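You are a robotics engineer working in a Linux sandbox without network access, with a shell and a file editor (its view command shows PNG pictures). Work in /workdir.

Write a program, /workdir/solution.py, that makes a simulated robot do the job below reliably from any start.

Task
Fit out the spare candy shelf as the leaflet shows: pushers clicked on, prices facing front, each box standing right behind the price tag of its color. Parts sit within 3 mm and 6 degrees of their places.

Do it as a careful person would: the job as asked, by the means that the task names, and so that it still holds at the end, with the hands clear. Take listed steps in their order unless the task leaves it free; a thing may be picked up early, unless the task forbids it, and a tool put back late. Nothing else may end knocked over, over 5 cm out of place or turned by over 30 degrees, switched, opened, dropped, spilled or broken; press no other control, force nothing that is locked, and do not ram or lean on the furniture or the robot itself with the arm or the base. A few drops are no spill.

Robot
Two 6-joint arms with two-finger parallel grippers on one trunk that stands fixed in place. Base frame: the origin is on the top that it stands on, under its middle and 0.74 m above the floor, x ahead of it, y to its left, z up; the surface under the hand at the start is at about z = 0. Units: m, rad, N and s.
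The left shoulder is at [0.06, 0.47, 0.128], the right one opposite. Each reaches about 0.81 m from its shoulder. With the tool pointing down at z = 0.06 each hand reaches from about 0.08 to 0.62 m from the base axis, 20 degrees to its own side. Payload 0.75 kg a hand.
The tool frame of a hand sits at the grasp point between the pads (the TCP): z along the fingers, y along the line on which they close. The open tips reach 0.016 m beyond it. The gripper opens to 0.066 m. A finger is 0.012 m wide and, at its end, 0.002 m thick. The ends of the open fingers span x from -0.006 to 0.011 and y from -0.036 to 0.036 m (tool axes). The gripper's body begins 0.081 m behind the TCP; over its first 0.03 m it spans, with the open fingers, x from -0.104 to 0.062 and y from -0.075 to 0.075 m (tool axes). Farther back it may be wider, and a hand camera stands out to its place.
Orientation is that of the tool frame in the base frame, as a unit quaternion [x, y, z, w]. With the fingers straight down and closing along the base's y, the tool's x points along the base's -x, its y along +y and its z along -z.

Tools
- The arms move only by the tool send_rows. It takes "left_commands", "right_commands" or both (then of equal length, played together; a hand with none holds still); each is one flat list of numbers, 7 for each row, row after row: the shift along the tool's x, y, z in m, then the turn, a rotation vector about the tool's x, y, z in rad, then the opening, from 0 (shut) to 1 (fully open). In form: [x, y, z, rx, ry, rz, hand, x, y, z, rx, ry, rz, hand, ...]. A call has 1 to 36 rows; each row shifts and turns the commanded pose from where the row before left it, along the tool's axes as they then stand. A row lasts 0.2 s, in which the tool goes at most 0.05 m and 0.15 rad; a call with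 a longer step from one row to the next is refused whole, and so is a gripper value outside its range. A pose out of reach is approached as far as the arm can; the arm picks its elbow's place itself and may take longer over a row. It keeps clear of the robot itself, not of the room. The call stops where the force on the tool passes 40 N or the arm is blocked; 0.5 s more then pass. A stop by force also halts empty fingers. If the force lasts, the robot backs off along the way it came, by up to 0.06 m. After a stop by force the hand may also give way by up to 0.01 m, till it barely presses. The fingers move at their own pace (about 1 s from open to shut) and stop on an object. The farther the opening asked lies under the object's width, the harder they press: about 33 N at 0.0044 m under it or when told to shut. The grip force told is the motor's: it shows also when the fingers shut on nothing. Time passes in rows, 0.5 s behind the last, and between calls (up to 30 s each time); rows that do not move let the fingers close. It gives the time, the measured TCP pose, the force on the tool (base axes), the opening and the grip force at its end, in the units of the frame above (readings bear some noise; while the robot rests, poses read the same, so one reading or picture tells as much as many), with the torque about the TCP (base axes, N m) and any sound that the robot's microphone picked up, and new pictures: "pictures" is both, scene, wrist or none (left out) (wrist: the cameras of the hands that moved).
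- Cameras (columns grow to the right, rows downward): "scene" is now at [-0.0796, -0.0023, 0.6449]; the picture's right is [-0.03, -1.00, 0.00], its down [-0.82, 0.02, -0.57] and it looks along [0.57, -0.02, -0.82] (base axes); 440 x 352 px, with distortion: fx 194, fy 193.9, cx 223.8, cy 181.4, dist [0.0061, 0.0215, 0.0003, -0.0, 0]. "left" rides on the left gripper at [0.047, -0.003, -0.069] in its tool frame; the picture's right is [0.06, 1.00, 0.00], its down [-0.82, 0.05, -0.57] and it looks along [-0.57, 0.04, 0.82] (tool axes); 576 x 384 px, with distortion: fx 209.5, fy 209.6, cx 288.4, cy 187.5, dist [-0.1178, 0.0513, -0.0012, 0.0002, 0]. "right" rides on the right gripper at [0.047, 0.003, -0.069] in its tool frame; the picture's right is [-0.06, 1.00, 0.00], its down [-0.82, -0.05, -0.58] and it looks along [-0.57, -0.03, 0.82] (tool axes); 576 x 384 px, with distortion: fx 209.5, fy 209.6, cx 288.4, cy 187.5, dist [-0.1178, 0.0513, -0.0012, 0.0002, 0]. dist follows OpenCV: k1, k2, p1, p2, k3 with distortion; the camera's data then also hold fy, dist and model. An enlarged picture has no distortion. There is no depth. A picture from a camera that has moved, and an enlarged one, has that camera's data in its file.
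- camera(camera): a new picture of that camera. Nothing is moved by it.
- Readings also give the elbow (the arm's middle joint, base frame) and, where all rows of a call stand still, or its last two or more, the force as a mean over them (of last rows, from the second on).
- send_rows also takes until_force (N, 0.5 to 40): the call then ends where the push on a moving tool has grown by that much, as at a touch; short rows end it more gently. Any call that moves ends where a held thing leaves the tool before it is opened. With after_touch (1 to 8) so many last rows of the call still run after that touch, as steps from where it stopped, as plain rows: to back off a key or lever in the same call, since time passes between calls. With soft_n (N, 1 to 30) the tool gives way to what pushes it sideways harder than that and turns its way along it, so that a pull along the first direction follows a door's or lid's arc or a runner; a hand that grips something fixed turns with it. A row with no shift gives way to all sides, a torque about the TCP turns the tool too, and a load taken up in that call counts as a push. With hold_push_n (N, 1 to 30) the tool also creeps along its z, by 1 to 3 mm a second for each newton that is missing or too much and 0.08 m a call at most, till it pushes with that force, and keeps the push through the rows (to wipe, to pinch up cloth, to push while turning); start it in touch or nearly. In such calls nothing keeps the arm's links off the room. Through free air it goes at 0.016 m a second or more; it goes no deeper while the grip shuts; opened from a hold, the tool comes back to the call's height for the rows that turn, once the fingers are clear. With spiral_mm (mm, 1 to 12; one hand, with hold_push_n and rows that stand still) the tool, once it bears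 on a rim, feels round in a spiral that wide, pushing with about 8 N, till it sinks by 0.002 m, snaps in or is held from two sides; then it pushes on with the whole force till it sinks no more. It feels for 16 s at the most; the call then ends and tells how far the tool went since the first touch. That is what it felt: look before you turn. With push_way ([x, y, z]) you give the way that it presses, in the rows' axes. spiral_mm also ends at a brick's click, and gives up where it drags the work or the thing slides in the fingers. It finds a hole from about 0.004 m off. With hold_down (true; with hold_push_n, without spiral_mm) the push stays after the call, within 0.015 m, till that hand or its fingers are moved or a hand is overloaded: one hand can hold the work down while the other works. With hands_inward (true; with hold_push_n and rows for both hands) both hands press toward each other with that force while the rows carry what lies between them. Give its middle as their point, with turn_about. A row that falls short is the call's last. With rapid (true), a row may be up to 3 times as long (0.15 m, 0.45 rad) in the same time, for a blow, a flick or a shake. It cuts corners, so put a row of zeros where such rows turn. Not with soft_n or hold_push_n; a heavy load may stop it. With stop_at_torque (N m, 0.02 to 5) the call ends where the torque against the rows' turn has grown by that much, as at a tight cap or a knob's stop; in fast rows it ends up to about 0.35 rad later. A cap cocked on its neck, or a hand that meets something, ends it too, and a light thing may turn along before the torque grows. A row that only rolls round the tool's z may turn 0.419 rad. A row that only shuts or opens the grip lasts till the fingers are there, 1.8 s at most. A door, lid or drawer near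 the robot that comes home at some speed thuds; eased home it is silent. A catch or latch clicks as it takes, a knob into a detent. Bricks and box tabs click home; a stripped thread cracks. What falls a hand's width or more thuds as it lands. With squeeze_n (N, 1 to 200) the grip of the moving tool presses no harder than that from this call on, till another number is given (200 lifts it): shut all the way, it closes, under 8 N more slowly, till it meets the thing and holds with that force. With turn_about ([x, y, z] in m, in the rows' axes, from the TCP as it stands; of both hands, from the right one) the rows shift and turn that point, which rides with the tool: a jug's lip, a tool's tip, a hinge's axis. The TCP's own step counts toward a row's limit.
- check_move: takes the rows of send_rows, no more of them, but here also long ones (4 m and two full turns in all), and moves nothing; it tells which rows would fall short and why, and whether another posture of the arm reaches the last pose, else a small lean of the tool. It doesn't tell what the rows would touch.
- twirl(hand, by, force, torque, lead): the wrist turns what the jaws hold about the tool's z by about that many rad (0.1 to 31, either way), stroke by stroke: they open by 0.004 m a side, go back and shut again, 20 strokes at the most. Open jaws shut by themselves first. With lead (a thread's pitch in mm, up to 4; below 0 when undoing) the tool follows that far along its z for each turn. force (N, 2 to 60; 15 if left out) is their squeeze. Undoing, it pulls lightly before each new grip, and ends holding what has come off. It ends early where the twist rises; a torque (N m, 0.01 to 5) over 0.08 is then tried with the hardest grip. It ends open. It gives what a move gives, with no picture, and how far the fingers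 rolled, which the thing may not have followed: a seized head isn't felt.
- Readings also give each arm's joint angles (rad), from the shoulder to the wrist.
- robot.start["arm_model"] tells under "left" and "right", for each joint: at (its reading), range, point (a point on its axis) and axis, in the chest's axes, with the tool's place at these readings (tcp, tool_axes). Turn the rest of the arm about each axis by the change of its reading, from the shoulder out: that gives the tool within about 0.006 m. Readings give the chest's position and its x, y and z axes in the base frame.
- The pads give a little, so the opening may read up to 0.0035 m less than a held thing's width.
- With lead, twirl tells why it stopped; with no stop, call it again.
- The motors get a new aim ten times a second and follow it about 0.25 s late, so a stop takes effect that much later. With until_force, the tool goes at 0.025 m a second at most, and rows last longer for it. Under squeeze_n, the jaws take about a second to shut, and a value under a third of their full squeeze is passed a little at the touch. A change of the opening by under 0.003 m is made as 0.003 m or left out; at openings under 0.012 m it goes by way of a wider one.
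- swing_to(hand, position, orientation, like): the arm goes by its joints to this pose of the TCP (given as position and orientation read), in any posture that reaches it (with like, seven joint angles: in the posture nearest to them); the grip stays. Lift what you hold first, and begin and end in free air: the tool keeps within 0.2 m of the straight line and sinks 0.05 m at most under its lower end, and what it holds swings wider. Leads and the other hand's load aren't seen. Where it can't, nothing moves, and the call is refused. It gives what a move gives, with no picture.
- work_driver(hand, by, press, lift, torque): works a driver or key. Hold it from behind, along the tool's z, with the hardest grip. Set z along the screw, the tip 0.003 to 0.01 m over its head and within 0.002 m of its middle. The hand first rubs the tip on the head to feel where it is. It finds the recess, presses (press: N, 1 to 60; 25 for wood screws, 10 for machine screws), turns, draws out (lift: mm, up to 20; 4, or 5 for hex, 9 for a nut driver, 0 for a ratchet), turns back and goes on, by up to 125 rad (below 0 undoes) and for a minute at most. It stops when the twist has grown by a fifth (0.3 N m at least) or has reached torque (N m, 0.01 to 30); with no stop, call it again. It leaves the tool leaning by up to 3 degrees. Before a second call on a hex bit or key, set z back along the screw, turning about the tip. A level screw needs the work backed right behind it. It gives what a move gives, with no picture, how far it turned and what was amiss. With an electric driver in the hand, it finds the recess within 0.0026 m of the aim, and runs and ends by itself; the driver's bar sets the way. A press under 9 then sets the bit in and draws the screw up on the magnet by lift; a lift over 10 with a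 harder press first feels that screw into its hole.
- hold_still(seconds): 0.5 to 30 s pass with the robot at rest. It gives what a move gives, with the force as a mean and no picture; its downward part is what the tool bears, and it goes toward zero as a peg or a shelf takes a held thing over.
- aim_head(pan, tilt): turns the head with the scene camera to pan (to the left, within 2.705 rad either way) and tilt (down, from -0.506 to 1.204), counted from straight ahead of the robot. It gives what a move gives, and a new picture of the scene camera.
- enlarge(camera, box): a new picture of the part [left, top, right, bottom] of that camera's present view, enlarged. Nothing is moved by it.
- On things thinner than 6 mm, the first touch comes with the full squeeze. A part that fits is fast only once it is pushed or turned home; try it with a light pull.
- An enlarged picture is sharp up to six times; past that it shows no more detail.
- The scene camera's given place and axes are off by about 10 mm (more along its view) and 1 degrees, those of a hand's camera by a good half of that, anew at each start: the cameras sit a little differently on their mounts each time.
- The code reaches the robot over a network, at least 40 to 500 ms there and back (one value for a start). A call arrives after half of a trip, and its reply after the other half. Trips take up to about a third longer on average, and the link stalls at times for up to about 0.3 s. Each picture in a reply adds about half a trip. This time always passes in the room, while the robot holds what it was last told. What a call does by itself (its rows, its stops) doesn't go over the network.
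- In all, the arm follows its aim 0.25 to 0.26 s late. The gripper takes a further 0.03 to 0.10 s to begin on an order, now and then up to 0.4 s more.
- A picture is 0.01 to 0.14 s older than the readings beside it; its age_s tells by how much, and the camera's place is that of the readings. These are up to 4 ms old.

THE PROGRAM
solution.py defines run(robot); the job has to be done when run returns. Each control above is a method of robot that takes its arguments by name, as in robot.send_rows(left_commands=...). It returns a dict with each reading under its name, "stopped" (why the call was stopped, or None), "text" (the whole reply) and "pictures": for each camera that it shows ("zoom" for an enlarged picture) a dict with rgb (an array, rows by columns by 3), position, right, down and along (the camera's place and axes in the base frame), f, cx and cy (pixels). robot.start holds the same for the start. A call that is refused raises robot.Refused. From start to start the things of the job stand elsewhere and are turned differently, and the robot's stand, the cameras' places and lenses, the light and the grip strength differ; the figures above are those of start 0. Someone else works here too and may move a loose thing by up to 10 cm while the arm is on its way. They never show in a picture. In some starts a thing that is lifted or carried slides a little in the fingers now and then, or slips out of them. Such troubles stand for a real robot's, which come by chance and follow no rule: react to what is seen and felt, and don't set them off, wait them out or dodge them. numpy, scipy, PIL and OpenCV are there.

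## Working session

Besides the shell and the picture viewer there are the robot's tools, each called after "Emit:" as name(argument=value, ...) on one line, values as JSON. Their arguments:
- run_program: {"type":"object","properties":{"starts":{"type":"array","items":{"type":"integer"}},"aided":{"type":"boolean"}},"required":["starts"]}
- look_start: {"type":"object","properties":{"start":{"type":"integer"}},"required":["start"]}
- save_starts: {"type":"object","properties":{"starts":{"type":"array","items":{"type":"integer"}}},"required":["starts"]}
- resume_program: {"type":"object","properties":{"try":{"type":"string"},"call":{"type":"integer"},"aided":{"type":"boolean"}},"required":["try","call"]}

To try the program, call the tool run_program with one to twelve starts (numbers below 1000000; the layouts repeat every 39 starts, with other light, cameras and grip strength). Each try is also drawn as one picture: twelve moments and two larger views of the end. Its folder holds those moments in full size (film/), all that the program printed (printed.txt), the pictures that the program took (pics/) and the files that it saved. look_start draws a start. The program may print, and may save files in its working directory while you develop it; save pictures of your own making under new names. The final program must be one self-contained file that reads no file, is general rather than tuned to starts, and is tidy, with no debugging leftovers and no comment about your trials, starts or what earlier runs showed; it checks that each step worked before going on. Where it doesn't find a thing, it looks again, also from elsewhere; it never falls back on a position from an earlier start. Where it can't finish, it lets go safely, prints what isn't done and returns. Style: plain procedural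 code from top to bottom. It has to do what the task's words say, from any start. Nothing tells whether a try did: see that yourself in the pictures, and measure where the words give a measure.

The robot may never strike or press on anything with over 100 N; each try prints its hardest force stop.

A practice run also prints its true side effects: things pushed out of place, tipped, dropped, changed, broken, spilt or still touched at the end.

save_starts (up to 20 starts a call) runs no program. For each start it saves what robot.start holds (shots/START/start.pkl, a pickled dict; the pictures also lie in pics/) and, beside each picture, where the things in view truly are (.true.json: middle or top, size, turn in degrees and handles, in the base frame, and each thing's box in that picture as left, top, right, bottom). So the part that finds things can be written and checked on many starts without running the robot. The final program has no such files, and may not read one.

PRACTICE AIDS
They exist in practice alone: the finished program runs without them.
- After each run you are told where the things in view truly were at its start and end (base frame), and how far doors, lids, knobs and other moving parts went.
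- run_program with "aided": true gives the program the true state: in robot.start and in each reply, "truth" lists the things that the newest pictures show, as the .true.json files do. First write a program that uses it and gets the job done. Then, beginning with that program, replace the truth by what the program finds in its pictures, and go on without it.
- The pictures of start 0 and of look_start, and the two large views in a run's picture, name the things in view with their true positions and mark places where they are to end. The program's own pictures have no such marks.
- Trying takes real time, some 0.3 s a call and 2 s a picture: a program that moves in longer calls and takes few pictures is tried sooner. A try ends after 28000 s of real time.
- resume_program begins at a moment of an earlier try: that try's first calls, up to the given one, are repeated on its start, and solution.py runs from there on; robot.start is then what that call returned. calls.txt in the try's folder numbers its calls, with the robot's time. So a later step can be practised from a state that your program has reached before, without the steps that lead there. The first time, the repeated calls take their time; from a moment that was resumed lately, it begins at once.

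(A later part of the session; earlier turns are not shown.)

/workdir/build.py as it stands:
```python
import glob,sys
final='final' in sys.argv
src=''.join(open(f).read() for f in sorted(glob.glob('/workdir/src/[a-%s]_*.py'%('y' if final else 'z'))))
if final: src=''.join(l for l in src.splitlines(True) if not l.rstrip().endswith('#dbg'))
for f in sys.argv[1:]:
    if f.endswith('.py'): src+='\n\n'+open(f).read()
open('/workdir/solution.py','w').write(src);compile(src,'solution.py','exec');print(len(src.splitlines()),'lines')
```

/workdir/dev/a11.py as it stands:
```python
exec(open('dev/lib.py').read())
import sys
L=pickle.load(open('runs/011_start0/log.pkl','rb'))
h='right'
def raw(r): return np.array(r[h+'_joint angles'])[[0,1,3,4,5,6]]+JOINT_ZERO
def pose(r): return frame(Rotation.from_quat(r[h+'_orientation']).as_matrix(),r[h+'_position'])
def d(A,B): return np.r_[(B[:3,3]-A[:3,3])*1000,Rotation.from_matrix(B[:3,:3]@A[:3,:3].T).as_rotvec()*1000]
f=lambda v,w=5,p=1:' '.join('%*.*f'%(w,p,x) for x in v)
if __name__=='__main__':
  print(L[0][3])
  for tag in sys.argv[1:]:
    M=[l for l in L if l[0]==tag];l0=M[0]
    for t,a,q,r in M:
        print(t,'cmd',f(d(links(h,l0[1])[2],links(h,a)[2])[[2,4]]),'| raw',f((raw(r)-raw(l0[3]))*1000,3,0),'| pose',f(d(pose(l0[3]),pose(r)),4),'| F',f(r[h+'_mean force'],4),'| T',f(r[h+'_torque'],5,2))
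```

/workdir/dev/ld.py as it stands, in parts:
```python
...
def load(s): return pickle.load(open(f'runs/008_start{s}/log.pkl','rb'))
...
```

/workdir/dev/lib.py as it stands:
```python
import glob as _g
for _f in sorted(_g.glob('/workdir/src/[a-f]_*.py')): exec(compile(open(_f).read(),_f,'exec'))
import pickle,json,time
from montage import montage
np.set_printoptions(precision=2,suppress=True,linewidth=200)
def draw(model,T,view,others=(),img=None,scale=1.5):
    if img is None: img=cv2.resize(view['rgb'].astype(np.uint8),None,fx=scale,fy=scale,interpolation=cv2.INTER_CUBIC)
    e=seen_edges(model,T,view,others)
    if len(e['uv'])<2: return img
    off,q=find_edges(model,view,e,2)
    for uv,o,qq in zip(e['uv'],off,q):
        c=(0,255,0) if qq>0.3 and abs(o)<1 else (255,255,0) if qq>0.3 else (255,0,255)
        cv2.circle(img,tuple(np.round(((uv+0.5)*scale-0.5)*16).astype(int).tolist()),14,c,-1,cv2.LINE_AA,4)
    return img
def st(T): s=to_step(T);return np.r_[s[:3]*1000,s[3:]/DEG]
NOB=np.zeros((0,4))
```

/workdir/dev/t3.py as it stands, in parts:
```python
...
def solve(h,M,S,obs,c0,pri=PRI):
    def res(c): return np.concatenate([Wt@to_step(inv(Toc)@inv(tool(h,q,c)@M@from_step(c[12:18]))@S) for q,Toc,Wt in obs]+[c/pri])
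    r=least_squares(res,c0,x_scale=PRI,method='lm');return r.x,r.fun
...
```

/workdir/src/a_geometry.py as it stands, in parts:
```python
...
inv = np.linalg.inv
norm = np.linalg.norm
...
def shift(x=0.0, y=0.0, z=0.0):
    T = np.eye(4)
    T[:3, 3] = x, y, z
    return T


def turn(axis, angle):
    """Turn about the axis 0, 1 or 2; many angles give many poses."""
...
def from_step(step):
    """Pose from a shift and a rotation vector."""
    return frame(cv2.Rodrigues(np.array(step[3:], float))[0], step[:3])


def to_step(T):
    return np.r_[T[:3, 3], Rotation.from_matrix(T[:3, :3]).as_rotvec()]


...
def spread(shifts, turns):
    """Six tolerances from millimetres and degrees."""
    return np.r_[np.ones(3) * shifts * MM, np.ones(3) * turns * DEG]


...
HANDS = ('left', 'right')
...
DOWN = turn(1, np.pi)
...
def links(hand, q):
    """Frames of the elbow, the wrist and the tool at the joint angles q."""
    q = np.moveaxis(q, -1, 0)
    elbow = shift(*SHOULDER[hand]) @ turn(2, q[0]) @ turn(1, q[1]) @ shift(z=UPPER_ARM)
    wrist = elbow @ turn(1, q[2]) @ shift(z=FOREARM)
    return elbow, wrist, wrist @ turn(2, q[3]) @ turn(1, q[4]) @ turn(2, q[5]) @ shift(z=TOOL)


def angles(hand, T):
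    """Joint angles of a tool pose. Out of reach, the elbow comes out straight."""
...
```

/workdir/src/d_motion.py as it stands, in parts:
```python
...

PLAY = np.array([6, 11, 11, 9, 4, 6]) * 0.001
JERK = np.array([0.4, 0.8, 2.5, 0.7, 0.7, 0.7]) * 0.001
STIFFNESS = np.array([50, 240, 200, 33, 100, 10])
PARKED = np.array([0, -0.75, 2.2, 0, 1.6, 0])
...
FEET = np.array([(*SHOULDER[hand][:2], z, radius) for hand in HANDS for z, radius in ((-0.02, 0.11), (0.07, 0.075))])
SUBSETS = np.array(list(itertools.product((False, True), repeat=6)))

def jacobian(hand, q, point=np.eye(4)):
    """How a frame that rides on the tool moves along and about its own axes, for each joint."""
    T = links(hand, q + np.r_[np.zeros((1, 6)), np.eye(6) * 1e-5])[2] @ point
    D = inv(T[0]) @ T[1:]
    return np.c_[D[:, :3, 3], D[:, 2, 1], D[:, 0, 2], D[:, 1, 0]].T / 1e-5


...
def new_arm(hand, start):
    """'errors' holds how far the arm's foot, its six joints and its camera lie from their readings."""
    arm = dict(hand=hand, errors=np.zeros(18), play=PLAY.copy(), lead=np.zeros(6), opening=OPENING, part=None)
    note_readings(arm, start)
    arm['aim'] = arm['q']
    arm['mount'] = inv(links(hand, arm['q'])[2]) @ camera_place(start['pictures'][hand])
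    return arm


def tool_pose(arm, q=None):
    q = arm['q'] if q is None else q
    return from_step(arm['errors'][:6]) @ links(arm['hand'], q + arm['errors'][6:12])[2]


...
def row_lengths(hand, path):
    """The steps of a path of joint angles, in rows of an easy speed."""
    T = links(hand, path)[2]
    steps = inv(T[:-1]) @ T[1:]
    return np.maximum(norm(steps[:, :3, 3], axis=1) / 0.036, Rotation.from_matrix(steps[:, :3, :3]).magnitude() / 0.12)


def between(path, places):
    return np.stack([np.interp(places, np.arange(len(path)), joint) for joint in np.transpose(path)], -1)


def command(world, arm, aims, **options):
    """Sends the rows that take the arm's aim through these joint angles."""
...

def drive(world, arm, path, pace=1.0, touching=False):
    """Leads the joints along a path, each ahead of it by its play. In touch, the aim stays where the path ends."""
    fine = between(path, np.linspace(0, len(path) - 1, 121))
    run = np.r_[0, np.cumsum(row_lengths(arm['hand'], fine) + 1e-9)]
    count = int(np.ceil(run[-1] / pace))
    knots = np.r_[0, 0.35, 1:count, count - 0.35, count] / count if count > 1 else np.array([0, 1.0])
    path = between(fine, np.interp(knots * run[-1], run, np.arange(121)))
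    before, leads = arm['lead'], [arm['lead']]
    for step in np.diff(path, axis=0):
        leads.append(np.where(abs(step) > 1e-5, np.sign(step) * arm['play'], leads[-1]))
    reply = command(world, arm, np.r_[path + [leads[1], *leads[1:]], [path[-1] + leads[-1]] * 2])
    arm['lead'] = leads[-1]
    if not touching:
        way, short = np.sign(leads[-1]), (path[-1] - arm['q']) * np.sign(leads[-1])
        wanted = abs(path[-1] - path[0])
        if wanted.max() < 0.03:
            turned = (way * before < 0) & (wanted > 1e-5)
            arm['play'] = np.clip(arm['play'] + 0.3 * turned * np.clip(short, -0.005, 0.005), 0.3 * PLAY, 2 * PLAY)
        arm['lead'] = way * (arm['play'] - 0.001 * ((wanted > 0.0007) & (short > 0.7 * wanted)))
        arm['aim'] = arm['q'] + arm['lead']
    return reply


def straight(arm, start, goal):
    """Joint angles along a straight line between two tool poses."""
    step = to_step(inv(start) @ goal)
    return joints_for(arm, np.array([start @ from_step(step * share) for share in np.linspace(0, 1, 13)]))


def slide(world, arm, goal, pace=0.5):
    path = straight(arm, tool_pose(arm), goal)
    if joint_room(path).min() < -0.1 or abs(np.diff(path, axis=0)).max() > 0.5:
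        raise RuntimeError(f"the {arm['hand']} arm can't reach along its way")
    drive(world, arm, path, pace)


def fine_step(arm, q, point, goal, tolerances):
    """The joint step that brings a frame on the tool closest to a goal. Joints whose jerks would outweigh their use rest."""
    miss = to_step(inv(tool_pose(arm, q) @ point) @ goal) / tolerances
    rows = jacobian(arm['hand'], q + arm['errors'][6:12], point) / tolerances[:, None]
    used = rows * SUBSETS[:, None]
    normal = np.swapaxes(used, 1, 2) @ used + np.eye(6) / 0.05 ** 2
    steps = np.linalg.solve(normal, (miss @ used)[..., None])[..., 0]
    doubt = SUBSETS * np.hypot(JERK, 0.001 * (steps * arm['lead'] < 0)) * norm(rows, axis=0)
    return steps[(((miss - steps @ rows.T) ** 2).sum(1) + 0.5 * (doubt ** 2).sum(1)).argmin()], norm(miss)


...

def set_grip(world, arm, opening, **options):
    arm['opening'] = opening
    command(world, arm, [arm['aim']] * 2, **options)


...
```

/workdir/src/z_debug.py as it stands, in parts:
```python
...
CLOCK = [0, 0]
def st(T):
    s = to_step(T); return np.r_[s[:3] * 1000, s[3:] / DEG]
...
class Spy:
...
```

```bash
cd /workdir && cat > dev/a11b.py <<'EOF'
exec(open('dev/a11.py').read().split("if __name__")[0])
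for j in range(6):
    M=[l for l in L if l[0]=='j%d'%(j+1)];l0=M[0]
    print('joint',j+1,'err0',f((l0[1]-l0[2])*1000))
    Q=np.array([l[2]-l0[2] for l in M])*1000
    for k in range(6):
        if np.ptp(Q[:,k])>1.5: print('  q%d'%(k+1),' '.join('%d'%round(v) for v in Q[:24,k]),'/',' '.join('%d'%round(v) for v in Q[24:,k]))
    print('  err',' '.join('%d'%round((l[1]-l[2])[j]*1000) for l in M[:24]),'/',' '.join('%d'%round((l[1]-l[2])[j]*1000) for l in M[24:]))
for tag in ('x0.4','y0.4'):
    M=[l for l in L if l[0]==tag];l0=M[0]
    print(tag,'aim step',f((M[1][1]-M[0][1])*1000,5,2))
    E=np.array([l[1]-l[2] for l in M])*1000
    for k in range(6): print('  e%d'%(k+1),' '.join('%d'%round(v) for v in E[:36,k]),'/',' '.join('%d'%round(v) for v in E[36:,k]))
EOF
python3 dev/a11b.py
```

```text
joint 1 err0   1.7  -0.1  -5.8 -12.6   3.4   4.8
  q1 0 0 0 0 0 0 0 1 4 4 7 12 13 13 14 15 17 19 21 23 23 23 28 29 / 29 29 29 29 29 29 29 29 28 27 26 22 22 19 19 16 14 14 7 7 7 7 7 3
  q3 0 0 -1 0 -1 -1 -1 -1 -1 -1 0 -1 -1 -1 -1 0 0 0 0 0 0 0 0 0 / 0 0 0 0 0 -1 0 0 0 0 0 1 1 0 0 1 0 0 3 3 4 4 4 4
  q4 0 0 0 0 0 0 0 0 0 0 0 -3 -3 -3 -3 -3 -3 -3 -3 -3 2 2 -2 -1 / -1 -1 -1 -1 -2 -2 -2 -2 -3 -3 -3 -1 -1 -3 -3 -2 -2 -2 -2 -2 -3 -3 -2 -3
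  q5 0 0 3 3 3 5 5 1 1 1 1 2 2 2 2 4 4 3 4 3 3 3 2 2 / 4 4 4 4 4 5 0 -1 -1 -1 -1 5 5 2 2 1 1 1 0 0 2 2 -2 -2
  q6 0 0 0 0 0 0 0 0 0 0 1 1 1 1 3 3 3 3 3 4 3 3 3 3 / 3 3 3 3 3 1 1 1 1 1 1 1 1 1 1 1 1 0 1 1 1 1 1 1
  err 2 3 5 6 8 9 11 11 9 11 10 6 7 8 9 9 9 8 8 7 8 10 7 7 / 6 4 3 1 0 -2 -4 -5 -6 -6 -6 -4 -5 -4 -5 -4 -4 -5 1 0 -2 -4 -5 -3
joint 2 err0  -0.2   2.3  -8.4 -11.8   2.8   3.3
  q2 0 0 0 0 0 0 0 0 0 0 0 0 1 1 2 2 10 10 10 11 10 17 17 17 / 17 17 17 17 17 17 17 18 17 17 17 17 15 14 14 12 11 5 5 6 6 3 2 -5
  q3 0 0 2 5 5 5 5 5 5 5 5 5 4 4 4 4 4 4 4 4 5 5 5 5 / 5 5 5 5 5 5 6 5 5 5 5 5 7 7 8 8 7 7 7 7 7 7 7 8
  q4 0 0 0 -1 -1 -1 -1 -1 -1 -1 -1 -1 0 1 0 0 0 0 0 0 0 1 1 1 / 1 1 1 0 0 0 0 0 0 0 0 0 0 0 0 0 0 -1 -1 0 0 0 0 0
  q5 0 -3 -6 -7 -7 3 3 3 0 -4 -4 -4 0 -3 -5 -5 0 0 0 -1 -4 1 1 1 / 1 1 1 -4 -4 -1 1 2 -3 -3 -3 -3 -4 -4 -3 1 3 1 1 4 4 4 6 -4
  q6 0 -1 -1 -2 -2 0 0 0 0 0 0 0 -3 -3 -3 -3 0 0 0 0 0 0 0 0 / 0 0 0 -2 -2 -2 -2 -2 -2 -2 0 0 0 0 0 0 0 0 0 0 0 0 0 0
  err 2 4 6 7 8 10 11 13 14 16 17 19 19 21 21 22 16 17 19 20 22 16 18 19 / 18 16 15 14 12 11 9 7 6 4 3 1 2 1 1 1 0 4 3 1 0 1 0 6
joint 3 err0  -0.2   2.0  -9.8 -11.5   4.1   4.8
  q2 0 -1 -3 -3 -3 -3 -2 -2 -3 -5 -5 -5 -6 -6 -6 -6 -6 -6 -6 -10 -10 -10 -10 -10 / -10 -11 -11 -11 -10 -11 -10 -10 -10 -10 -10 -11 -11 -11 -11 -10 -10 -10 -11 -11 -11 -10 -10 -10
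  q3 0 7 10 11 10 10 13 13 15 21 20 21 23 24 26 27 27 32 32 39 39 39 40 46 / 46 46 46 46 42 39 38 39 34 34 33 33 33 33 32 28 23 23 17 17 16 11 11 11
  q4 0 0 1 1 1 1 1 1 1 1 -2 -2 -2 -2 -2 -1 -1 -2 -2 -1 -1 -1 -1 -1 / -2 -1 -1 -1 -1 -1 2 2 2 2 2 2 2 2 2 2 2 2 2 2 2 2 2 2
  q5 0 -3 -5 -5 2 2 0 0 0 -5 -4 2 2 0 -1 2 2 0 0 -1 5 5 2 0 / 0 2 2 4 7 9 1 5 9 9 1 1 1 1 0 2 6 6 5 5 4 5 7 7
  err -10 -15 -17 -16 -14 -12 -14 -12 -13 -17 -15 -14 -15 -15 -15 -14 -12 -16 -15 -20 -18 -17 -17 -21 / -22 -25 -26 -28 -24 -23 -24 -26 -23 -25 -25 -27 -28 -30 -30 -28 -24 -25 -21 -23 -23 -20 -21 -22
joint 4 err0  -0.0   3.5  -9.3  -6.3  -1.1  -0.3
  q2 0 0 0 0 0 -2 -3 -3 -2 -2 -2 -2 -2 -2 -3 -3 -3 -3 -3 -3 -2 -2 -2 -2 / -3 -3 -2 -3 -3 -3 -3 -2 -2 -2 -3 -2 -2 -2 -2 -2 -2 -2 -2 -3 -3 -3 -3 -3
  q3 0 1 1 1 1 5 5 5 5 5 5 5 5 5 6 6 6 5 5 5 5 5 5 5 / 6 6 5 5 5 5 6 5 5 5 5 5 5 6 6 7 7 7 7 8 8 8 7 7
  q4 0 3 3 3 3 5 8 8 14 14 18 18 18 23 23 23 23 28 28 29 33 33 33 37 / 37 37 37 33 33 33 33 30 30 30 29 26 26 16 16 16 16 16 16 12 12 12 12 5
  q5 0 1 1 1 1 -1 0 0 -1 -2 -2 -2 -2 -2 -3 -5 -5 -4 -5 -4 -5 -5 -5 -4 / -6 -6 -5 -4 -4 -4 -4 -3 -3 -3 -3 0 0 -4 -5 -5 -5 -5 -5 -5 -5 -5 0 -9
  q6 0 -1 -1 -1 -1 0 -1 -1 -1 -1 -2 -2 -2 -2 -2 -3 -3 -1 0 1 1 1 1 1 / 1 1 1 0 0 0 0 -1 -1 -1 0 0 0 1 1 1 1 1 1 0 0 0 0 0
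  err -6 -8 -7 -5 -4 -4 -6 -4 -8 -7 -9 -7 -6 -10 -8 -7 -6 -9 -7 -6 -10 -8 -7 -9 / -11 -12 -14 -11 -13 -14 -16 -14 -15 -17 -18 -16 -17 -8 -10 -11 -13 -14 -16 -14 -15 -17 -18 -13
joint 5 err0   0.5   5.7 -13.0  -8.9   1.5   1.0
  q2 0 0 0 0 -2 -4 -4 -4 -5 -5 -5 -4 -5 -5 -5 -5 -5 -5 -5 -5 -5 -4 -4 -5 / -5 -4 -4 -4 -4 -4 -4 -4 -4 -4 -4 -4 -4 -4 -4 -4 -4 -4 -4 -4 -4 -4 -5 -5
  q3 0 0 1 1 7 9 8 8 9 9 9 8 9 9 9 9 9 9 9 9 9 9 9 9 / 9 9 9 9 9 9 9 9 8 8 8 8 8 9 9 9 9 9 9 9 9 9 9 9
  q4 0 0 0 0 0 0 0 0 0 0 0 0 1 1 1 1 1 1 0 0 0 0 0 0 / 0 1 1 1 1 1 1 1 3 3 3 3 3 3 3 2 2 2 2 2 2 2 2 2
  q5 0 0 0 1 -1 -1 7 7 9 9 9 8 16 16 16 16 16 16 25 25 25 24 24 30 / 30 26 26 27 27 26 26 26 19 19 19 19 19 19 19 7 7 7 5 5 5 5 -3 -3
  err 1 3 4 5 8 10 3 5 5 6 8 10 3 5 6 8 9 11 4 5 7 9 10 6 / 4 7 5 3 1 1 0 -2 3 2 0 -1 -3 -4 -6 5 4 2 2 1 -1 -2 4 3
joint 6 err0  -0.4   4.1 -13.6 -12.2   5.8   3.5
  q2 0 0 0 0 0 0 0 0 -2 -5 -5 -5 -5 -5 -5 -5 -4 -4 -4 -4 -4 -4 -5 -5 / -5 -5 -5 -5 -5 -5 -5 -5 -5 -5 -5 -5 -5 -5 -5 -5 -5 -5 -5 -5 -5 -5 -5 -4
  q3 0 0 2 2 2 2 2 2 3 4 4 4 4 4 4 4 4 4 4 4 4 4 4 4 / 4 4 4 4 4 4 4 3 4 4 4 4 5 5 5 5 5 4 4 5 5 5 5 5
  q4 0 0 -2 -2 -2 -2 -2 -2 -1 -2 -2 -2 -2 -2 -2 -2 -4 -4 -4 -4 -4 -4 -4 1 / 1 2 2 2 2 2 2 -3 -4 -4 -4 -3 -3 -3 -4 -3 -3 -4 -4 -3 -3 -3 -3 -3
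  q5 0 0 0 0 0 0 0 0 8 3 2 2 2 3 3 2 2 2 2 2 4 4 4 6 / 6 2 2 2 2 2 0 1 3 4 4 3 -1 -1 -1 -1 7 7 7 6 6 6 6 2
  q6 0 0 7 7 7 7 7 7 11 15 16 16 16 15 15 16 32 32 32 33 33 33 33 33 / 33 33 33 33 33 33 33 32 30 30 30 30 23 23 23 23 19 16 16 14 13 11 11 7
  err 3 5 -1 1 2 4 5 7 5 1 3 4 6 7 9 10 -4 -3 -1 -1 0 2 3 5 / 3 2 0 -1 -3 -4 -6 -6 -6 -7 -8 -10 -5 -6 -8 -9 -7 -6 -7 -6 -6 -6 -7 -5
x0.4 aim step -0.79  0.78 -1.07 -0.02  0.28 -0.79
  e1 2 1 0 -1 -2 -2 -3 -2 -3 -3 -3 -3 -4 -3 -4 -3 -4 -3 -2 -3 -3 -3 -3 -4 -4 -5 -5 -4 -3 -4 -5 -2 -3 -2 -1 -1 / -1 0 1 2 3 3 4 5 5 7 7 8 9 10 11 12 12 10 11 9 10 11 11 11 12 11 11 12 13 11 10 11 11 12 12 13
  e2 1 2 3 4 5 6 6 6 7 8 9 10 11 11 12 13 14 14 15 16 16 17 18 17 16 17 18 16 17 18 18 19 19 20 21 22 / 21 20 19 19 17 16 15 15 14 13 12 12 11 10 9 8 7 6 5 5 4 3 2 2 1 0 0 -1 -2 -3 -2 -3 -1 -2 -2 -3
  e3 -12 -13 -14 -16 -17 -18 -19 -19 -21 -22 -22 -23 -24 -24 -25 -23 -24 -20 -21 -22 -23 -24 -25 -22 -19 -20 -21 -20 -21 -22 -24 -25 -26 -27 -28 -29 / -27 -26 -25 -24 -22 -21 -20 -19 -18 -16 -15 -15 -14 -13 -12 -11 -9 -9 -7 -6 -5 -4 -5 -4 -3 -7 -7 -6 -5 -6 -4 -3 -6 -5 -4 -3
  e4 -12 -12 -11 -12 -12 -12 -12 -11 -11 -11 -11 -11 -11 -11 -11 -12 -12 -12 -12 -12 -12 -12 -11 -11 -11 -11 -11 -11 -11 -11 -11 -11 -11 -11 -11 -11 / -11 -11 -11 -11 -12 -12 -12 -12 -11 -12 -12 -12 -12 -12 -12 -12 -12 -12 -12 -12 -12 -12 -12 -12 -12 -12 -12 -12 -12 -12 -12 -11 -12 -12 -12 -12
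  e5 0 0 -1 1 1 1 1 3 4 4 3 4 4 4 4 4 5 1 3 4 4 4 4 3 0 1 1 1 2 2 2 4 4 4 5 5 / 5 4 4 3 3 2 2 2 2 2 2 3 3 3 2 2 2 2 1 1 1 0 0 0 -1 -1 0 0 -1 0 0 0 0 -1 -1 -2
  e6 5 4 3 3 2 1 0 1 1 0 0 -1 -1 0 -1 0 -1 0 1 0 -1 0 1 0 0 -1 0 0 0 -1 -2 3 2 3 4 3 / 4 5 5 6 7 8 9 9 10 9 9 8 9 10 10 11 12 11 11 8 9 10 9 10 11 10 10 11 12 10 9 10 10 11 10 11
y0.4 aim step  0.59  1.04 -1.42  0.02  0.39  0.59
  e1 13 14 13 13 12 12 13 13 14 15 13 14 15 15 15 12 13 13 13 13 12 13 13 14 14 13 13 14 12 12 12 13 13 13 14 12 / 12 11 11 10 10 9 9 8 8 7 6 6 5 4 4 3 3 2 2 1 0 1 1 2 1 1 0 -1 -1 -2 -2 -1 0 0 -1 0
  e2 -2 -1 1 2 2 3 4 5 6 7 9 10 11 12 13 14 15 16 17 18 16 17 18 19 20 18 18 19 20 21 21 22 21 21 22 20 / 19 18 17 16 15 14 13 12 11 10 9 8 7 6 5 4 3 2 1 0 -1 -2 -3 -1 -2 -3 -4 -4 -5 -6 -7 -4 -4 -5 -6 -5
  e3 -5 -7 -8 -10 -10 -12 -13 -15 -16 -18 -19 -20 -22 -24 -25 -27 -25 -26 -24 -25 -21 -23 -24 -26 -25 -20 -18 -20 -21 -22 -23 -25 -26 -28 -29 -26 / -24 -23 -21 -20 -20 -18 -17 -15 -14 -12 -11 -9 -8 -6 -5 -4 -5 -3 -5 -5 -5 -7 -5 -9 -8 -10 -8 -7 -5 -4 -3 -3 -4 -2 -1 -2
  e4 -11 -11 -11 -11 -12 -12 -12 -11 -11 -11 -11 -11 -12 -12 -11 -11 -11 -11 -11 -11 -11 -11 -11 -11 -11 -11 -11 -11 -11 -11 -11 -11 -11 -11 -11 -11 / -11 -11 -11 -11 -11 -11 -11 -12 -12 -12 -12 -12 -12 -11 -11 -12 -11 -11 -12 -11 -11 -12 -12 -11 -11 -11 -11 -11 -12 -12 -12 -12 -12 -12 -12 -11
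  e5 0 1 1 1 0 1 1 1 2 2 3 3 5 5 6 6 6 6 4 5 3 4 4 4 4 2 0 1 1 1 2 2 4 4 5 4 / 4 3 3 3 4 4 4 3 3 4 3 3 2 2 1 1 0 0 1 1 2 2 1 1 0 4 3 3 2 2 1 1 1 0 0 -1
  e6 11 12 11 11 10 11 11 12 13 13 12 12 13 14 14 12 12 12 12 12 11 12 12 13 13 12 12 13 12 12 11 12 12 13 13 12 / 11 11 10 10 9 9 8 7 7 6 6 5 5 5 4 3 5 4 3 4 3 5 4 5 5 4 4 3 3 2 1 3 3 3 2 4
```

```bash
cd /workdir && python3 - <<'EOF'
import re
s=open('src/d_motion.py').read()
s=s.replace("""PLAY = np.array([6, 11, 11, 9, 4, 6]) * 0.001
JERK = np.array([0.4, 0.8, 2.5, 0.7, 0.7, 0.7]) * 0.001
""","""PLAY = np.array([5.5, 11, 9, 3, 2.5, 4.5]) * 0.001
""")
s=s.replace("SUBSETS = np.array(list(itertools.product((False, True), repeat=6)))","SENSES = np.array(list(itertools.product((-1, 0, 1), repeat=6)))")
s=s.replace("lead=np.zeros(6), opening","lead=np.zeros(6), sense=np.zeros(6), opening")
a=s.index("def drive(");b=s.index("def straight(")
s=s[:a]+'''def drive(world, arm, path, pace=1.0):
    """Leads the joints along a path, each ahead of it by its play."""
    fine = between(path, np.linspace(0, len(path) - 1, 121))
    run = np.r_[0, np.cumsum(row_lengths(arm['hand'], fine) + 1e-9)]
    count = int(np.ceil(run[-1] / pace))
    knots = np.r_[0, 0.35, 1:count, count - 0.35, count] / count if count > 1 else np.array([0, 1.0])
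    path = between(fine, np.interp(knots * run[-1], run, np.arange(121)))
    leads = [arm['lead']]
    for step in np.diff(path, axis=0):
        leads.append(np.where(abs(step) > 5e-4, np.sign(step) * arm['play'], leads[-1]))
    reply = command(world, arm, np.r_[path + [leads[1], *leads[1:]], [path[-1] + leads[-1]] * 2])
    arm.update(lead=leads[-1], aim=arm['q'] + leads[-1], sense=np.zeros(6))
    return reply


'''+s[b:]
a=s.index("def fine_step(");b=s.index("def set_grip(")
s=s[:a]+'''def glide(world, arm, point, goal, tolerances):
    """Brings a frame on the tool toward a goal nearby, by shifting the aim: small turns of it would come in jerks.

    Each joint follows only once its aim leads it by its play, so all ways in which they may move or rest are tried.
    """
    hand, before, lead, play = arm['hand'], arm['q'], arm['lead'], arm['play']
    miss = to_step(inv(tool_pose(arm) @ point) @ goal) / tolerances
    effect = jacobian(hand, before + arm['errors'][6:12], point) / tolerances[:, None]
    rates = inv(jacobian(hand, arm['aim']))[:, :3]
    low, high = np.minimum(lead, -play), np.maximum(lead, play)
    rows = (effect * abs(SENSES)[:, None]) @ rates
    wanted = miss - (abs(SENSES) * (lead - np.where(SENSES > 0, high, low))) @ effect.T
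    pushes = np.linalg.solve(np.swapaxes(rows, 1, 2) @ rows + np.eye(3) / 0.01 ** 2, np.swapaxes(rows, 1, 2) @ wanted[..., None])[..., 0]
    wound = lead + pushes @ rates.T
    best = (((miss - (wound - np.clip(wound, low, high)) @ effect.T) ** 2).sum(1) + (norm(pushes, axis=1) / 0.01) ** 2).argmin()
    shares = np.linspace(0, 1, 2 + int(norm(pushes[best]) / 0.008))[1:]
    reply = command(world, arm, angles(hand, links(hand, arm['aim'])[2] @ np.array([shift(*pushes[best] * k) for k in [*shares, 1, 1, 1]])))
    went = arm['q'] - before
    sense = np.sign(went) * (abs(went) > 0.0012)
    wound = wound[best] - went
    arm['play'] = np.clip(play + 0.25 * (sense * arm['sense'] < 0) * (sense * wound - play), 0.4 * PLAY, 1.8 * PLAY)
    arm['lead'] = np.where(sense, sense * arm['play'], np.clip(wound, -3 * play, 3 * play))
    arm.update(aim=arm['q'] + arm['lead'], sense=np.where(sense, sense, arm['sense']))
    return reply


def missed(arm, point, goal, tolerances):
    """How many of its tolerances a frame on the tool is off a goal, along and about the goal's axes."""
    return abs(to_step(inv(goal) @ tool_pose(arm) @ point)) / tolerances


def settle(world, arm, point, goal, tolerances):
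    for _ in range(7):
        if missed(arm, point, goal, tolerances)[:3].max() < 1:
            return
        glide(world, arm, point, goal, tolerances)


def line_up(world, arm, point, goal, tolerances, way):
    """Comes to a goal along the vector way, again and again till the turn is right as well."""
    aimed = goal
    for _ in range(5):
        slide(world, arm, shift(*-way) @ aimed @ inv(point), 0.3)
        slide(world, arm, shift(*-way / 3) @ aimed @ inv(point), 0.2)
        glide(world, arm, point, goal, tolerances)
        if missed(arm, point, goal, tolerances)[3:].max() < 1:
            break
        aimed = aimed @ from_step(to_step(inv(tool_pose(arm) @ point) @ goal) * [0, 0, 0, 0.7, 0.7, 0.7])
    settle(world, arm, point, goal, tolerances)


'''+s[b:]
open('src/d_motion.py','w').write(s)
EOF
cat > dev/e7.py <<'EOF'
def run(robot):
    robot = Spy(robot)
    world = dict(robot=robot, arms={hand: new_arm(hand, robot.start) for hand in HANDS}, shelf=None, leaflet=None, parts=[])
    for arm in world['arms'].values():
        drive(world, arm, [arm['q'], PARKED])
    LOG=[]
    rng=np.random.default_rng(1)
    tol=spread([0.3,0.3,1.0],[0.5,0.5,0.5])
    for h,T in (('left',shift(0.3,-0.05,0.16)@turn(0,-0.4)@DOWN),('left',shift(0.36,0.05,0.16)@DOWN@turn(2,-1.0)),('right',shift(0.3,-0.15,0.16)@DOWN@turn(2,1.0)),('right',shift(0.25,0.03,0.16)@turn(0,0.5)@DOWN)):
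        arm=world['arms'][h]
        drive(world,arm,[arm['q'],angles(h,shift(z=0.04)@T)])
        point=inv(T)@shift(*T[:3,3])@shift(z=-0.05)
        for k in range(4):
            goal=shift(*rng.normal(0,0.004,3))@T@point@from_step(np.r_[0,0,0,rng.normal(0,0.02,3)])
            c=CLOCK[1]
            line_up(world,arm,point,goal,tol,-0.012*Z)
            rec=[st(inv(goal)@tool_pose(arm)@point)];F=[];n=CLOCK[1]-c
            for i in range(9):
                now=tool_pose(arm)@point
                r=glide(world,arm,point,shift(z=now[2,3]-goal[2,3]-0.002)@goal,tol)
                rec.append(st(inv(goal)@tool_pose(arm)@point));F.append(r[h+'_mean force'])
            now=tool_pose(arm)@point
            r=glide(world,arm,point,shift(z=now[2,3]-goal[2,3]+0.004)@goal,tol)
            rec.append(st(inv(goal)@tool_pose(arm)@point));F.append(r[h+'_mean force'])
            for i in range(3):
                now=tool_pose(arm)@point
                r=glide(world,arm,point,shift(z=now[2,3]-goal[2,3]-0.002)@goal,tol)
                rec.append(st(inv(goal)@tool_pose(arm)@point));F.append(r[h+'_mean force'])
            LOG.append((h,n,np.array(rec),np.array(F),arm['play']*1000,arm['q']))
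        drive(world,arm,[arm['q'],PARKED])
    pickle.dump(LOG,open('log.pkl','wb'))
EOF
python3 build.py dev/e7.py
cat > dev/a12.py <<'EOF'
import pickle,numpy as np,sys,glob
np.set_printoptions(precision=1,suppress=True,linewidth=220)
f=lambda v,w=4,p=1:' '.join('%*.*f'%(w,p,x) for x in v)
for d in sorted(glob.glob('runs/%s_start*'%sys.argv[1])):
    L=pickle.load(open(d+'/log.pkl','rb'))
    for i in range(0,len(L),4):
        R=np.array([l[2] for l in L[i:i+4]]);F=np.array([l[3] for l in L[i:i+4]])
        print(d[-8:],L[i][0],'calls',[l[1] for l in L[i:i+4]],'play',L[i+3][4],'\n   rms first',f(np.sqrt((R[:,0]**2).mean(0)),4,2),'| desc',f(np.sqrt((R[:,1:10]**2).mean((0,1))),4,2),'| up',f(np.sqrt((R[:,10]**2).mean(0))[:2],4,2),'| redesc',f(np.sqrt((R[:,11:]**2).mean((0,1)))[:2],4,2),'| Fz range',f(np.ptp(F[:,:9,2],axis=1)))
        if len(sys.argv)>2 and d.endswith(sys.argv[2]):
            for l in L[i+2:i+4]:
                for k in range(3): print('      ','xyz'[k],f(l[2][:,k],5))
EOF
```

```text
1434 lines
```

Emit:
run_program(starts=[0,5])

```text
start 0: the program ran to its end; ended at 649 s after 363 calls; force stops 0; side effects: none; picture: runs/012_start0/film.png
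truly, at the start (base frame, m): lane divider middle [0.346, 0.325, 0.033], turned -89.0 degrees; lane divider middle [0.347, 0.27, 0.033], turned -89.0 degrees; red price tag middle [0.466, -0.322, 0.023], turned -99.0 degrees; raisin box middle [0.363, -0.413, 0.05], turned -99.0 degrees; green price tag middle [0.292, -0.296, 0.023], turned -99.0 degrees; mint box middle [0.45, -0.426, 0.05], turned -99.0 degrees; yellow price tag middle [0.379, -0.309, 0.023], turned -99.0 degrees; fruit chew box middle [0.291, -0.398, 0.05], turned -178.0 degrees; lane pusher middle [0.258, 0.188, 0.036], turned -89.0 degrees; lane pusher middle [0.324, 0.195, 0.022], turned 79.0 degrees; lane pusher middle [0.434, 0.191, 0.036], turned -89.0 degrees; spare candy shelf middle [0.365, -0.052, 0.03], turned -89.0 degrees; divider tray middle [0.347, 0.245, 0.009], turned -89.0 degrees; candy tray middle [0.37, -0.364, 0.007], turned -99.0 degrees; candy shelf leaflet middle [0.595, 0.251, 0.133], turned -89.0 degrees
truly, at the end (base frame, m): lane divider middle [0.346, 0.325, 0.033], turned -89.0 degrees; lane divider middle [0.347, 0.27, 0.033], turned -89.0 degrees; red price tag middle [0.466, -0.322, 0.023], turned -99.0 degrees; raisin box middle [0.363, -0.413, 0.05], turned -99.0 degrees; green price tag middle [0.292, -0.296, 0.023], turned -99.0 degrees; mint box middle [0.45, -0.426, 0.05], turned -99.0 degrees; yellow price tag middle [0.379, -0.309, 0.023], turned -99.0 degrees; fruit chew box middle [0.291, -0.398, 0.05], turned -178.0 degrees; lane pusher middle [0.258, 0.188, 0.036], turned -89.0 degrees; lane pusher middle [0.324, 0.195, 0.022], turned 79.0 degrees; lane pusher middle [0.434, 0.191, 0.036], turned -89.0 degrees; candy tray middle [0.37, -0.364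, 0.007], turned -99.0 degrees; divider tray middle [0.347, 0.245, 0.009], turned -89.0 degrees

start 5: the program ran to its end; ended at 528 s after 333 calls; force stops 0; side effects: none; picture: runs/012_start5/film.png
truly, at the start (base frame, m): lane divider middle [0.283, 0.315, 0.033], turned -82.0 degrees; lane divider middle [0.291, 0.261, 0.033], turned -82.0 degrees; red price tag middle [0.413, -0.271, 0.023], turned -74.0 degrees; raisin box middle [0.379, -0.417, 0.05], turned 106.0 degrees; green price tag middle [0.244, -0.32, 0.023], turned -74.0 degrees; mint box middle [0.442, -0.372, 0.05], turned -74.0 degrees; yellow price tag middle [0.328, -0.296, 0.023], turned -74.0 degrees; fruit chew box middle [0.273, -0.421, 0.05], turned -74.0 degrees; lane pusher middle [0.212, 0.169, 0.036], turned -82.0 degrees; lane pusher middle [0.3, 0.181, 0.036], turned -82.0 degrees; lane pusher middle [0.387, 0.193, 0.036], turned -82.0 degrees; divider tray middle [0.294, 0.236, 0.009], turned -82.0 degrees; spare candy shelf middle [0.325, -0.063, 0.03], turned -89.0 degrees; candy shelf leaflet middle [0.558, 0.239, 0.133], turned -89.0 degrees; candy tray middle [0.344, -0.349, 0.007], turned -74.0 degrees
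truly, at the end (base frame, m): lane divider middle [0.283, 0.315, 0.033], turned -82.0 degrees; lane divider middle [0.291, 0.261, 0.033], turned -82.0 degrees; red price tag middle [0.413, -0.271, 0.023], turned -74.0 degrees; raisin box middle [0.379, -0.417, 0.05], turned 106.0 degrees; green price tag middle [0.244, -0.32, 0.023], turned -74.0 degrees; mint box middle [0.442, -0.372, 0.05], turned -74.0 degrees; yellow price tag middle [0.328, -0.296, 0.023], turned -74.0 degrees; fruit chew box middle [0.273, -0.421, 0.05], turned -74.0 degrees; lane pusher middle [0.212, 0.169, 0.036], turned -82.0 degrees; lane pusher middle [0.3, 0.181, 0.036], turned -82.0 degrees; lane pusher middle [0.387, 0.193, 0.036], turned -82.0 degrees; candy tray middle [0.344, -0.349, 0.007], turned -74.0 degrees; divider tray middle [0.294, 0.236, 0.009], turned -82.0 degrees
```

```bash
cd /workdir && python3 dev/a12.py 012 t0
```

```text
2_start0 left calls [16, 5, 17, 10] play [ 3.9 11.   6.7  1.4  1.   4.8] 
   rms first 0.18 0.67 2.03 0.22 0.29 0.34 | desc 0.51 0.64 12.33 0.21 0.33 0.36 | up 0.62 0.64 | redesc 0.78 0.67 | Fz range  0.6  0.8  1.2  1.1
       x  -0.2  -0.8  -0.3   0.2  -0.7   0.0   0.1  -0.5  -0.2  -0.2  -0.9   0.1   0.7   0.7
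       y   0.0   0.0  -0.3   0.3   0.2  -0.4  -0.9   0.5   0.1  -0.2   0.5  -0.4  -0.1  -0.8
       z  -0.4  -2.7  -3.6  -6.4  -9.9 -10.3 -11.2 -15.3 -17.6 -19.2 -16.5 -16.1 -17.9 -18.8
       x  -0.1   0.4   0.1   0.1   0.4   0.6   0.6   0.1   0.0   1.2  -0.6   0.1   0.9   0.4
       y   0.3  -0.6  -0.3   0.5  -0.0  -0.5  -0.3   0.8   1.4  -0.4  -0.2  -0.9   0.1   1.2
       z  -1.0  -1.7  -3.3  -5.7  -7.7  -8.7  -9.2 -12.7 -16.9 -17.3 -14.6 -15.6 -17.0 -20.3
2_start0 left calls [6, 9, 7, 5] play [ 4.1 11.   6.3  1.4  1.   5.4] 
   rms first 0.14 0.19 0.25 0.25 0.28 0.16 | desc 0.66 0.43 12.09 0.36 0.33 0.12 | up 0.99 0.91 | redesc 0.70 0.87 | Fz range  1.9  1.6  0.6  1.0
       x   0.0   0.3   0.3   0.6   0.1  -0.0  -0.6  -0.7   0.0   0.0  -0.9  -1.0  -0.2  -0.2
       y  -0.2  -0.3  -0.3  -0.2   0.2   0.1   0.5   0.1   0.5   0.6   0.7  -0.5   0.1   0.1
       z  -0.1  -1.4  -2.3  -2.9  -5.2  -6.7 -10.4 -12.9 -15.2 -18.4 -16.2 -20.3 -21.7 -25.1
       x   0.1  -1.3   0.3   0.6  -0.2  -0.1  -0.1  -0.6   0.8   0.1  -1.0   0.8   0.7  -1.0
       y  -0.1  -0.0   0.7   0.3   0.2   0.2   0.4  -0.2   0.5   0.2   0.9  -1.4  -1.3   0.7
       z  -0.4  -4.9  -6.2  -8.3 -11.4 -13.9 -16.1 -18.7 -21.1 -23.4 -19.3 -19.3 -19.3 -23.4
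2_start0 right calls [3, 5, 10, 3] play [4.5 9.4 8.6 1.2 2.7 3.9] 
   rms first 0.40 0.26 0.36 0.50 0.32 0.38 | desc 0.94 0.81 11.21 0.28 0.19 0.28 | up 0.83 0.74 | redesc 0.53 0.60 | Fz range  1.0  1.7  1.4  2.9
       x  -0.7   0.2   0.8  -3.7  -3.3   0.8   0.3   0.5   0.3   0.2   0.0   0.4   0.6  -0.4
       y   0.4  -1.3  -0.6   3.5   1.2   1.3   0.4   0.6   0.4   0.3   0.0   0.5   0.5  -0.2
       z  -0.5  -3.8  -6.2  -7.6 -10.4 -11.0 -12.8 -13.8 -15.8 -17.8 -15.7 -17.5 -18.7 -21.4
       x  -0.0   0.0  -0.1  -0.1   1.0  -0.4  -0.3   0.4   0.3   1.0   0.9   0.6   1.0   0.4
       y   0.3   0.2  -0.4  -0.3   0.8  -0.6  -0.9   0.1  -0.2   0.3   0.5   0.2   0.9  -0.3
       z   0.2  -2.4  -5.0  -6.5  -8.3 -10.2 -13.0 -13.4 -16.7 -17.9 -13.6 -14.7 -15.5 -17.4
2_start0 right calls [17, 10, 10, 12] play [5.8 8.5 6.6 1.6 1.  3.1] 
   rms first 0.19 0.24 0.62 0.47 0.30 0.31 | desc 0.48 0.52 7.75 0.40 0.21 0.27 | up 1.29 0.73 | redesc 0.57 0.66 | Fz range  0.8  3.4  3.9  3.4
       x   0.0   0.3  -0.2   0.5   0.3   0.4  -0.1   0.5  -0.2  -0.1  -0.6   0.3  -1.2   0.7
       y   0.2   0.6  -1.0  -0.1  -0.1   0.3   0.4   0.5  -1.1  -0.7  -1.3   1.3   0.4   0.3
       z  -0.0   0.7  -3.8  -3.4  -3.4  -3.8  -5.0  -5.8  -9.9  -8.8  -7.8  -4.7  -6.8  -7.2
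       x  -0.2   0.1  -0.1  -0.1   0.6   0.4   0.5   0.7   0.1   0.2  -0.7   0.2   0.5   0.6
       y   0.0  -0.3  -0.8   0.5   0.6   0.2  -0.4   0.1   0.6   0.7  -0.5  -0.1  -0.0  -0.5
       z  -0.8  -4.0  -5.6  -5.8  -7.0  -8.7 -10.7 -12.8 -14.0 -17.2 -14.4 -16.9 -19.4 -21.6
2_start5 left calls [10, 13, 10, 5] play [ 4.5 11.   6.5  1.8  1.9  5. ] 
   rms first 0.25 0.32 0.50 0.36 0.34 0.31 | desc 0.55 0.64 11.30 0.41 0.37 0.28 | up 0.72 0.78 | redesc 0.62 0.82 | Fz range  3.4  0.7  3.3  1.6
2_start5 left calls [5, 10, 6, 3] play [ 4.8 11.   4.8  1.8  1.8  5.3] 
   rms first 0.10 0.28 0.50 0.26 0.15 0.49 | desc 0.44 0.53 11.93 0.38 0.23 0.47 | up 0.35 0.88 | redesc 0.61 0.93 | Fz range  1.2  1.8  1.3  1.0
2_start5 right calls [10, 5, 5, 4] play [ 4.6 11.   7.5  3.   1.7  4.8] 
   rms first 0.12 0.40 0.73 0.42 0.33 0.24 | desc 0.47 0.39 11.05 0.27 0.25 0.33 | up 0.21 0.74 | redesc 0.57 0.47 | Fz range  0.6  1.0  2.7  0.6
2_start5 right calls [5, 10, 8, 6] play [3.6 7.4 5.9 1.7 1.  3.7] 
   rms first 0.26 0.16 0.49 0.38 0.15 0.25 | desc 0.46 0.55 11.21 0.27 0.14 0.26 | up 0.59 0.67 | redesc 0.64 0.47 | Fz range  2.9  1.0  0.7  1.1
```

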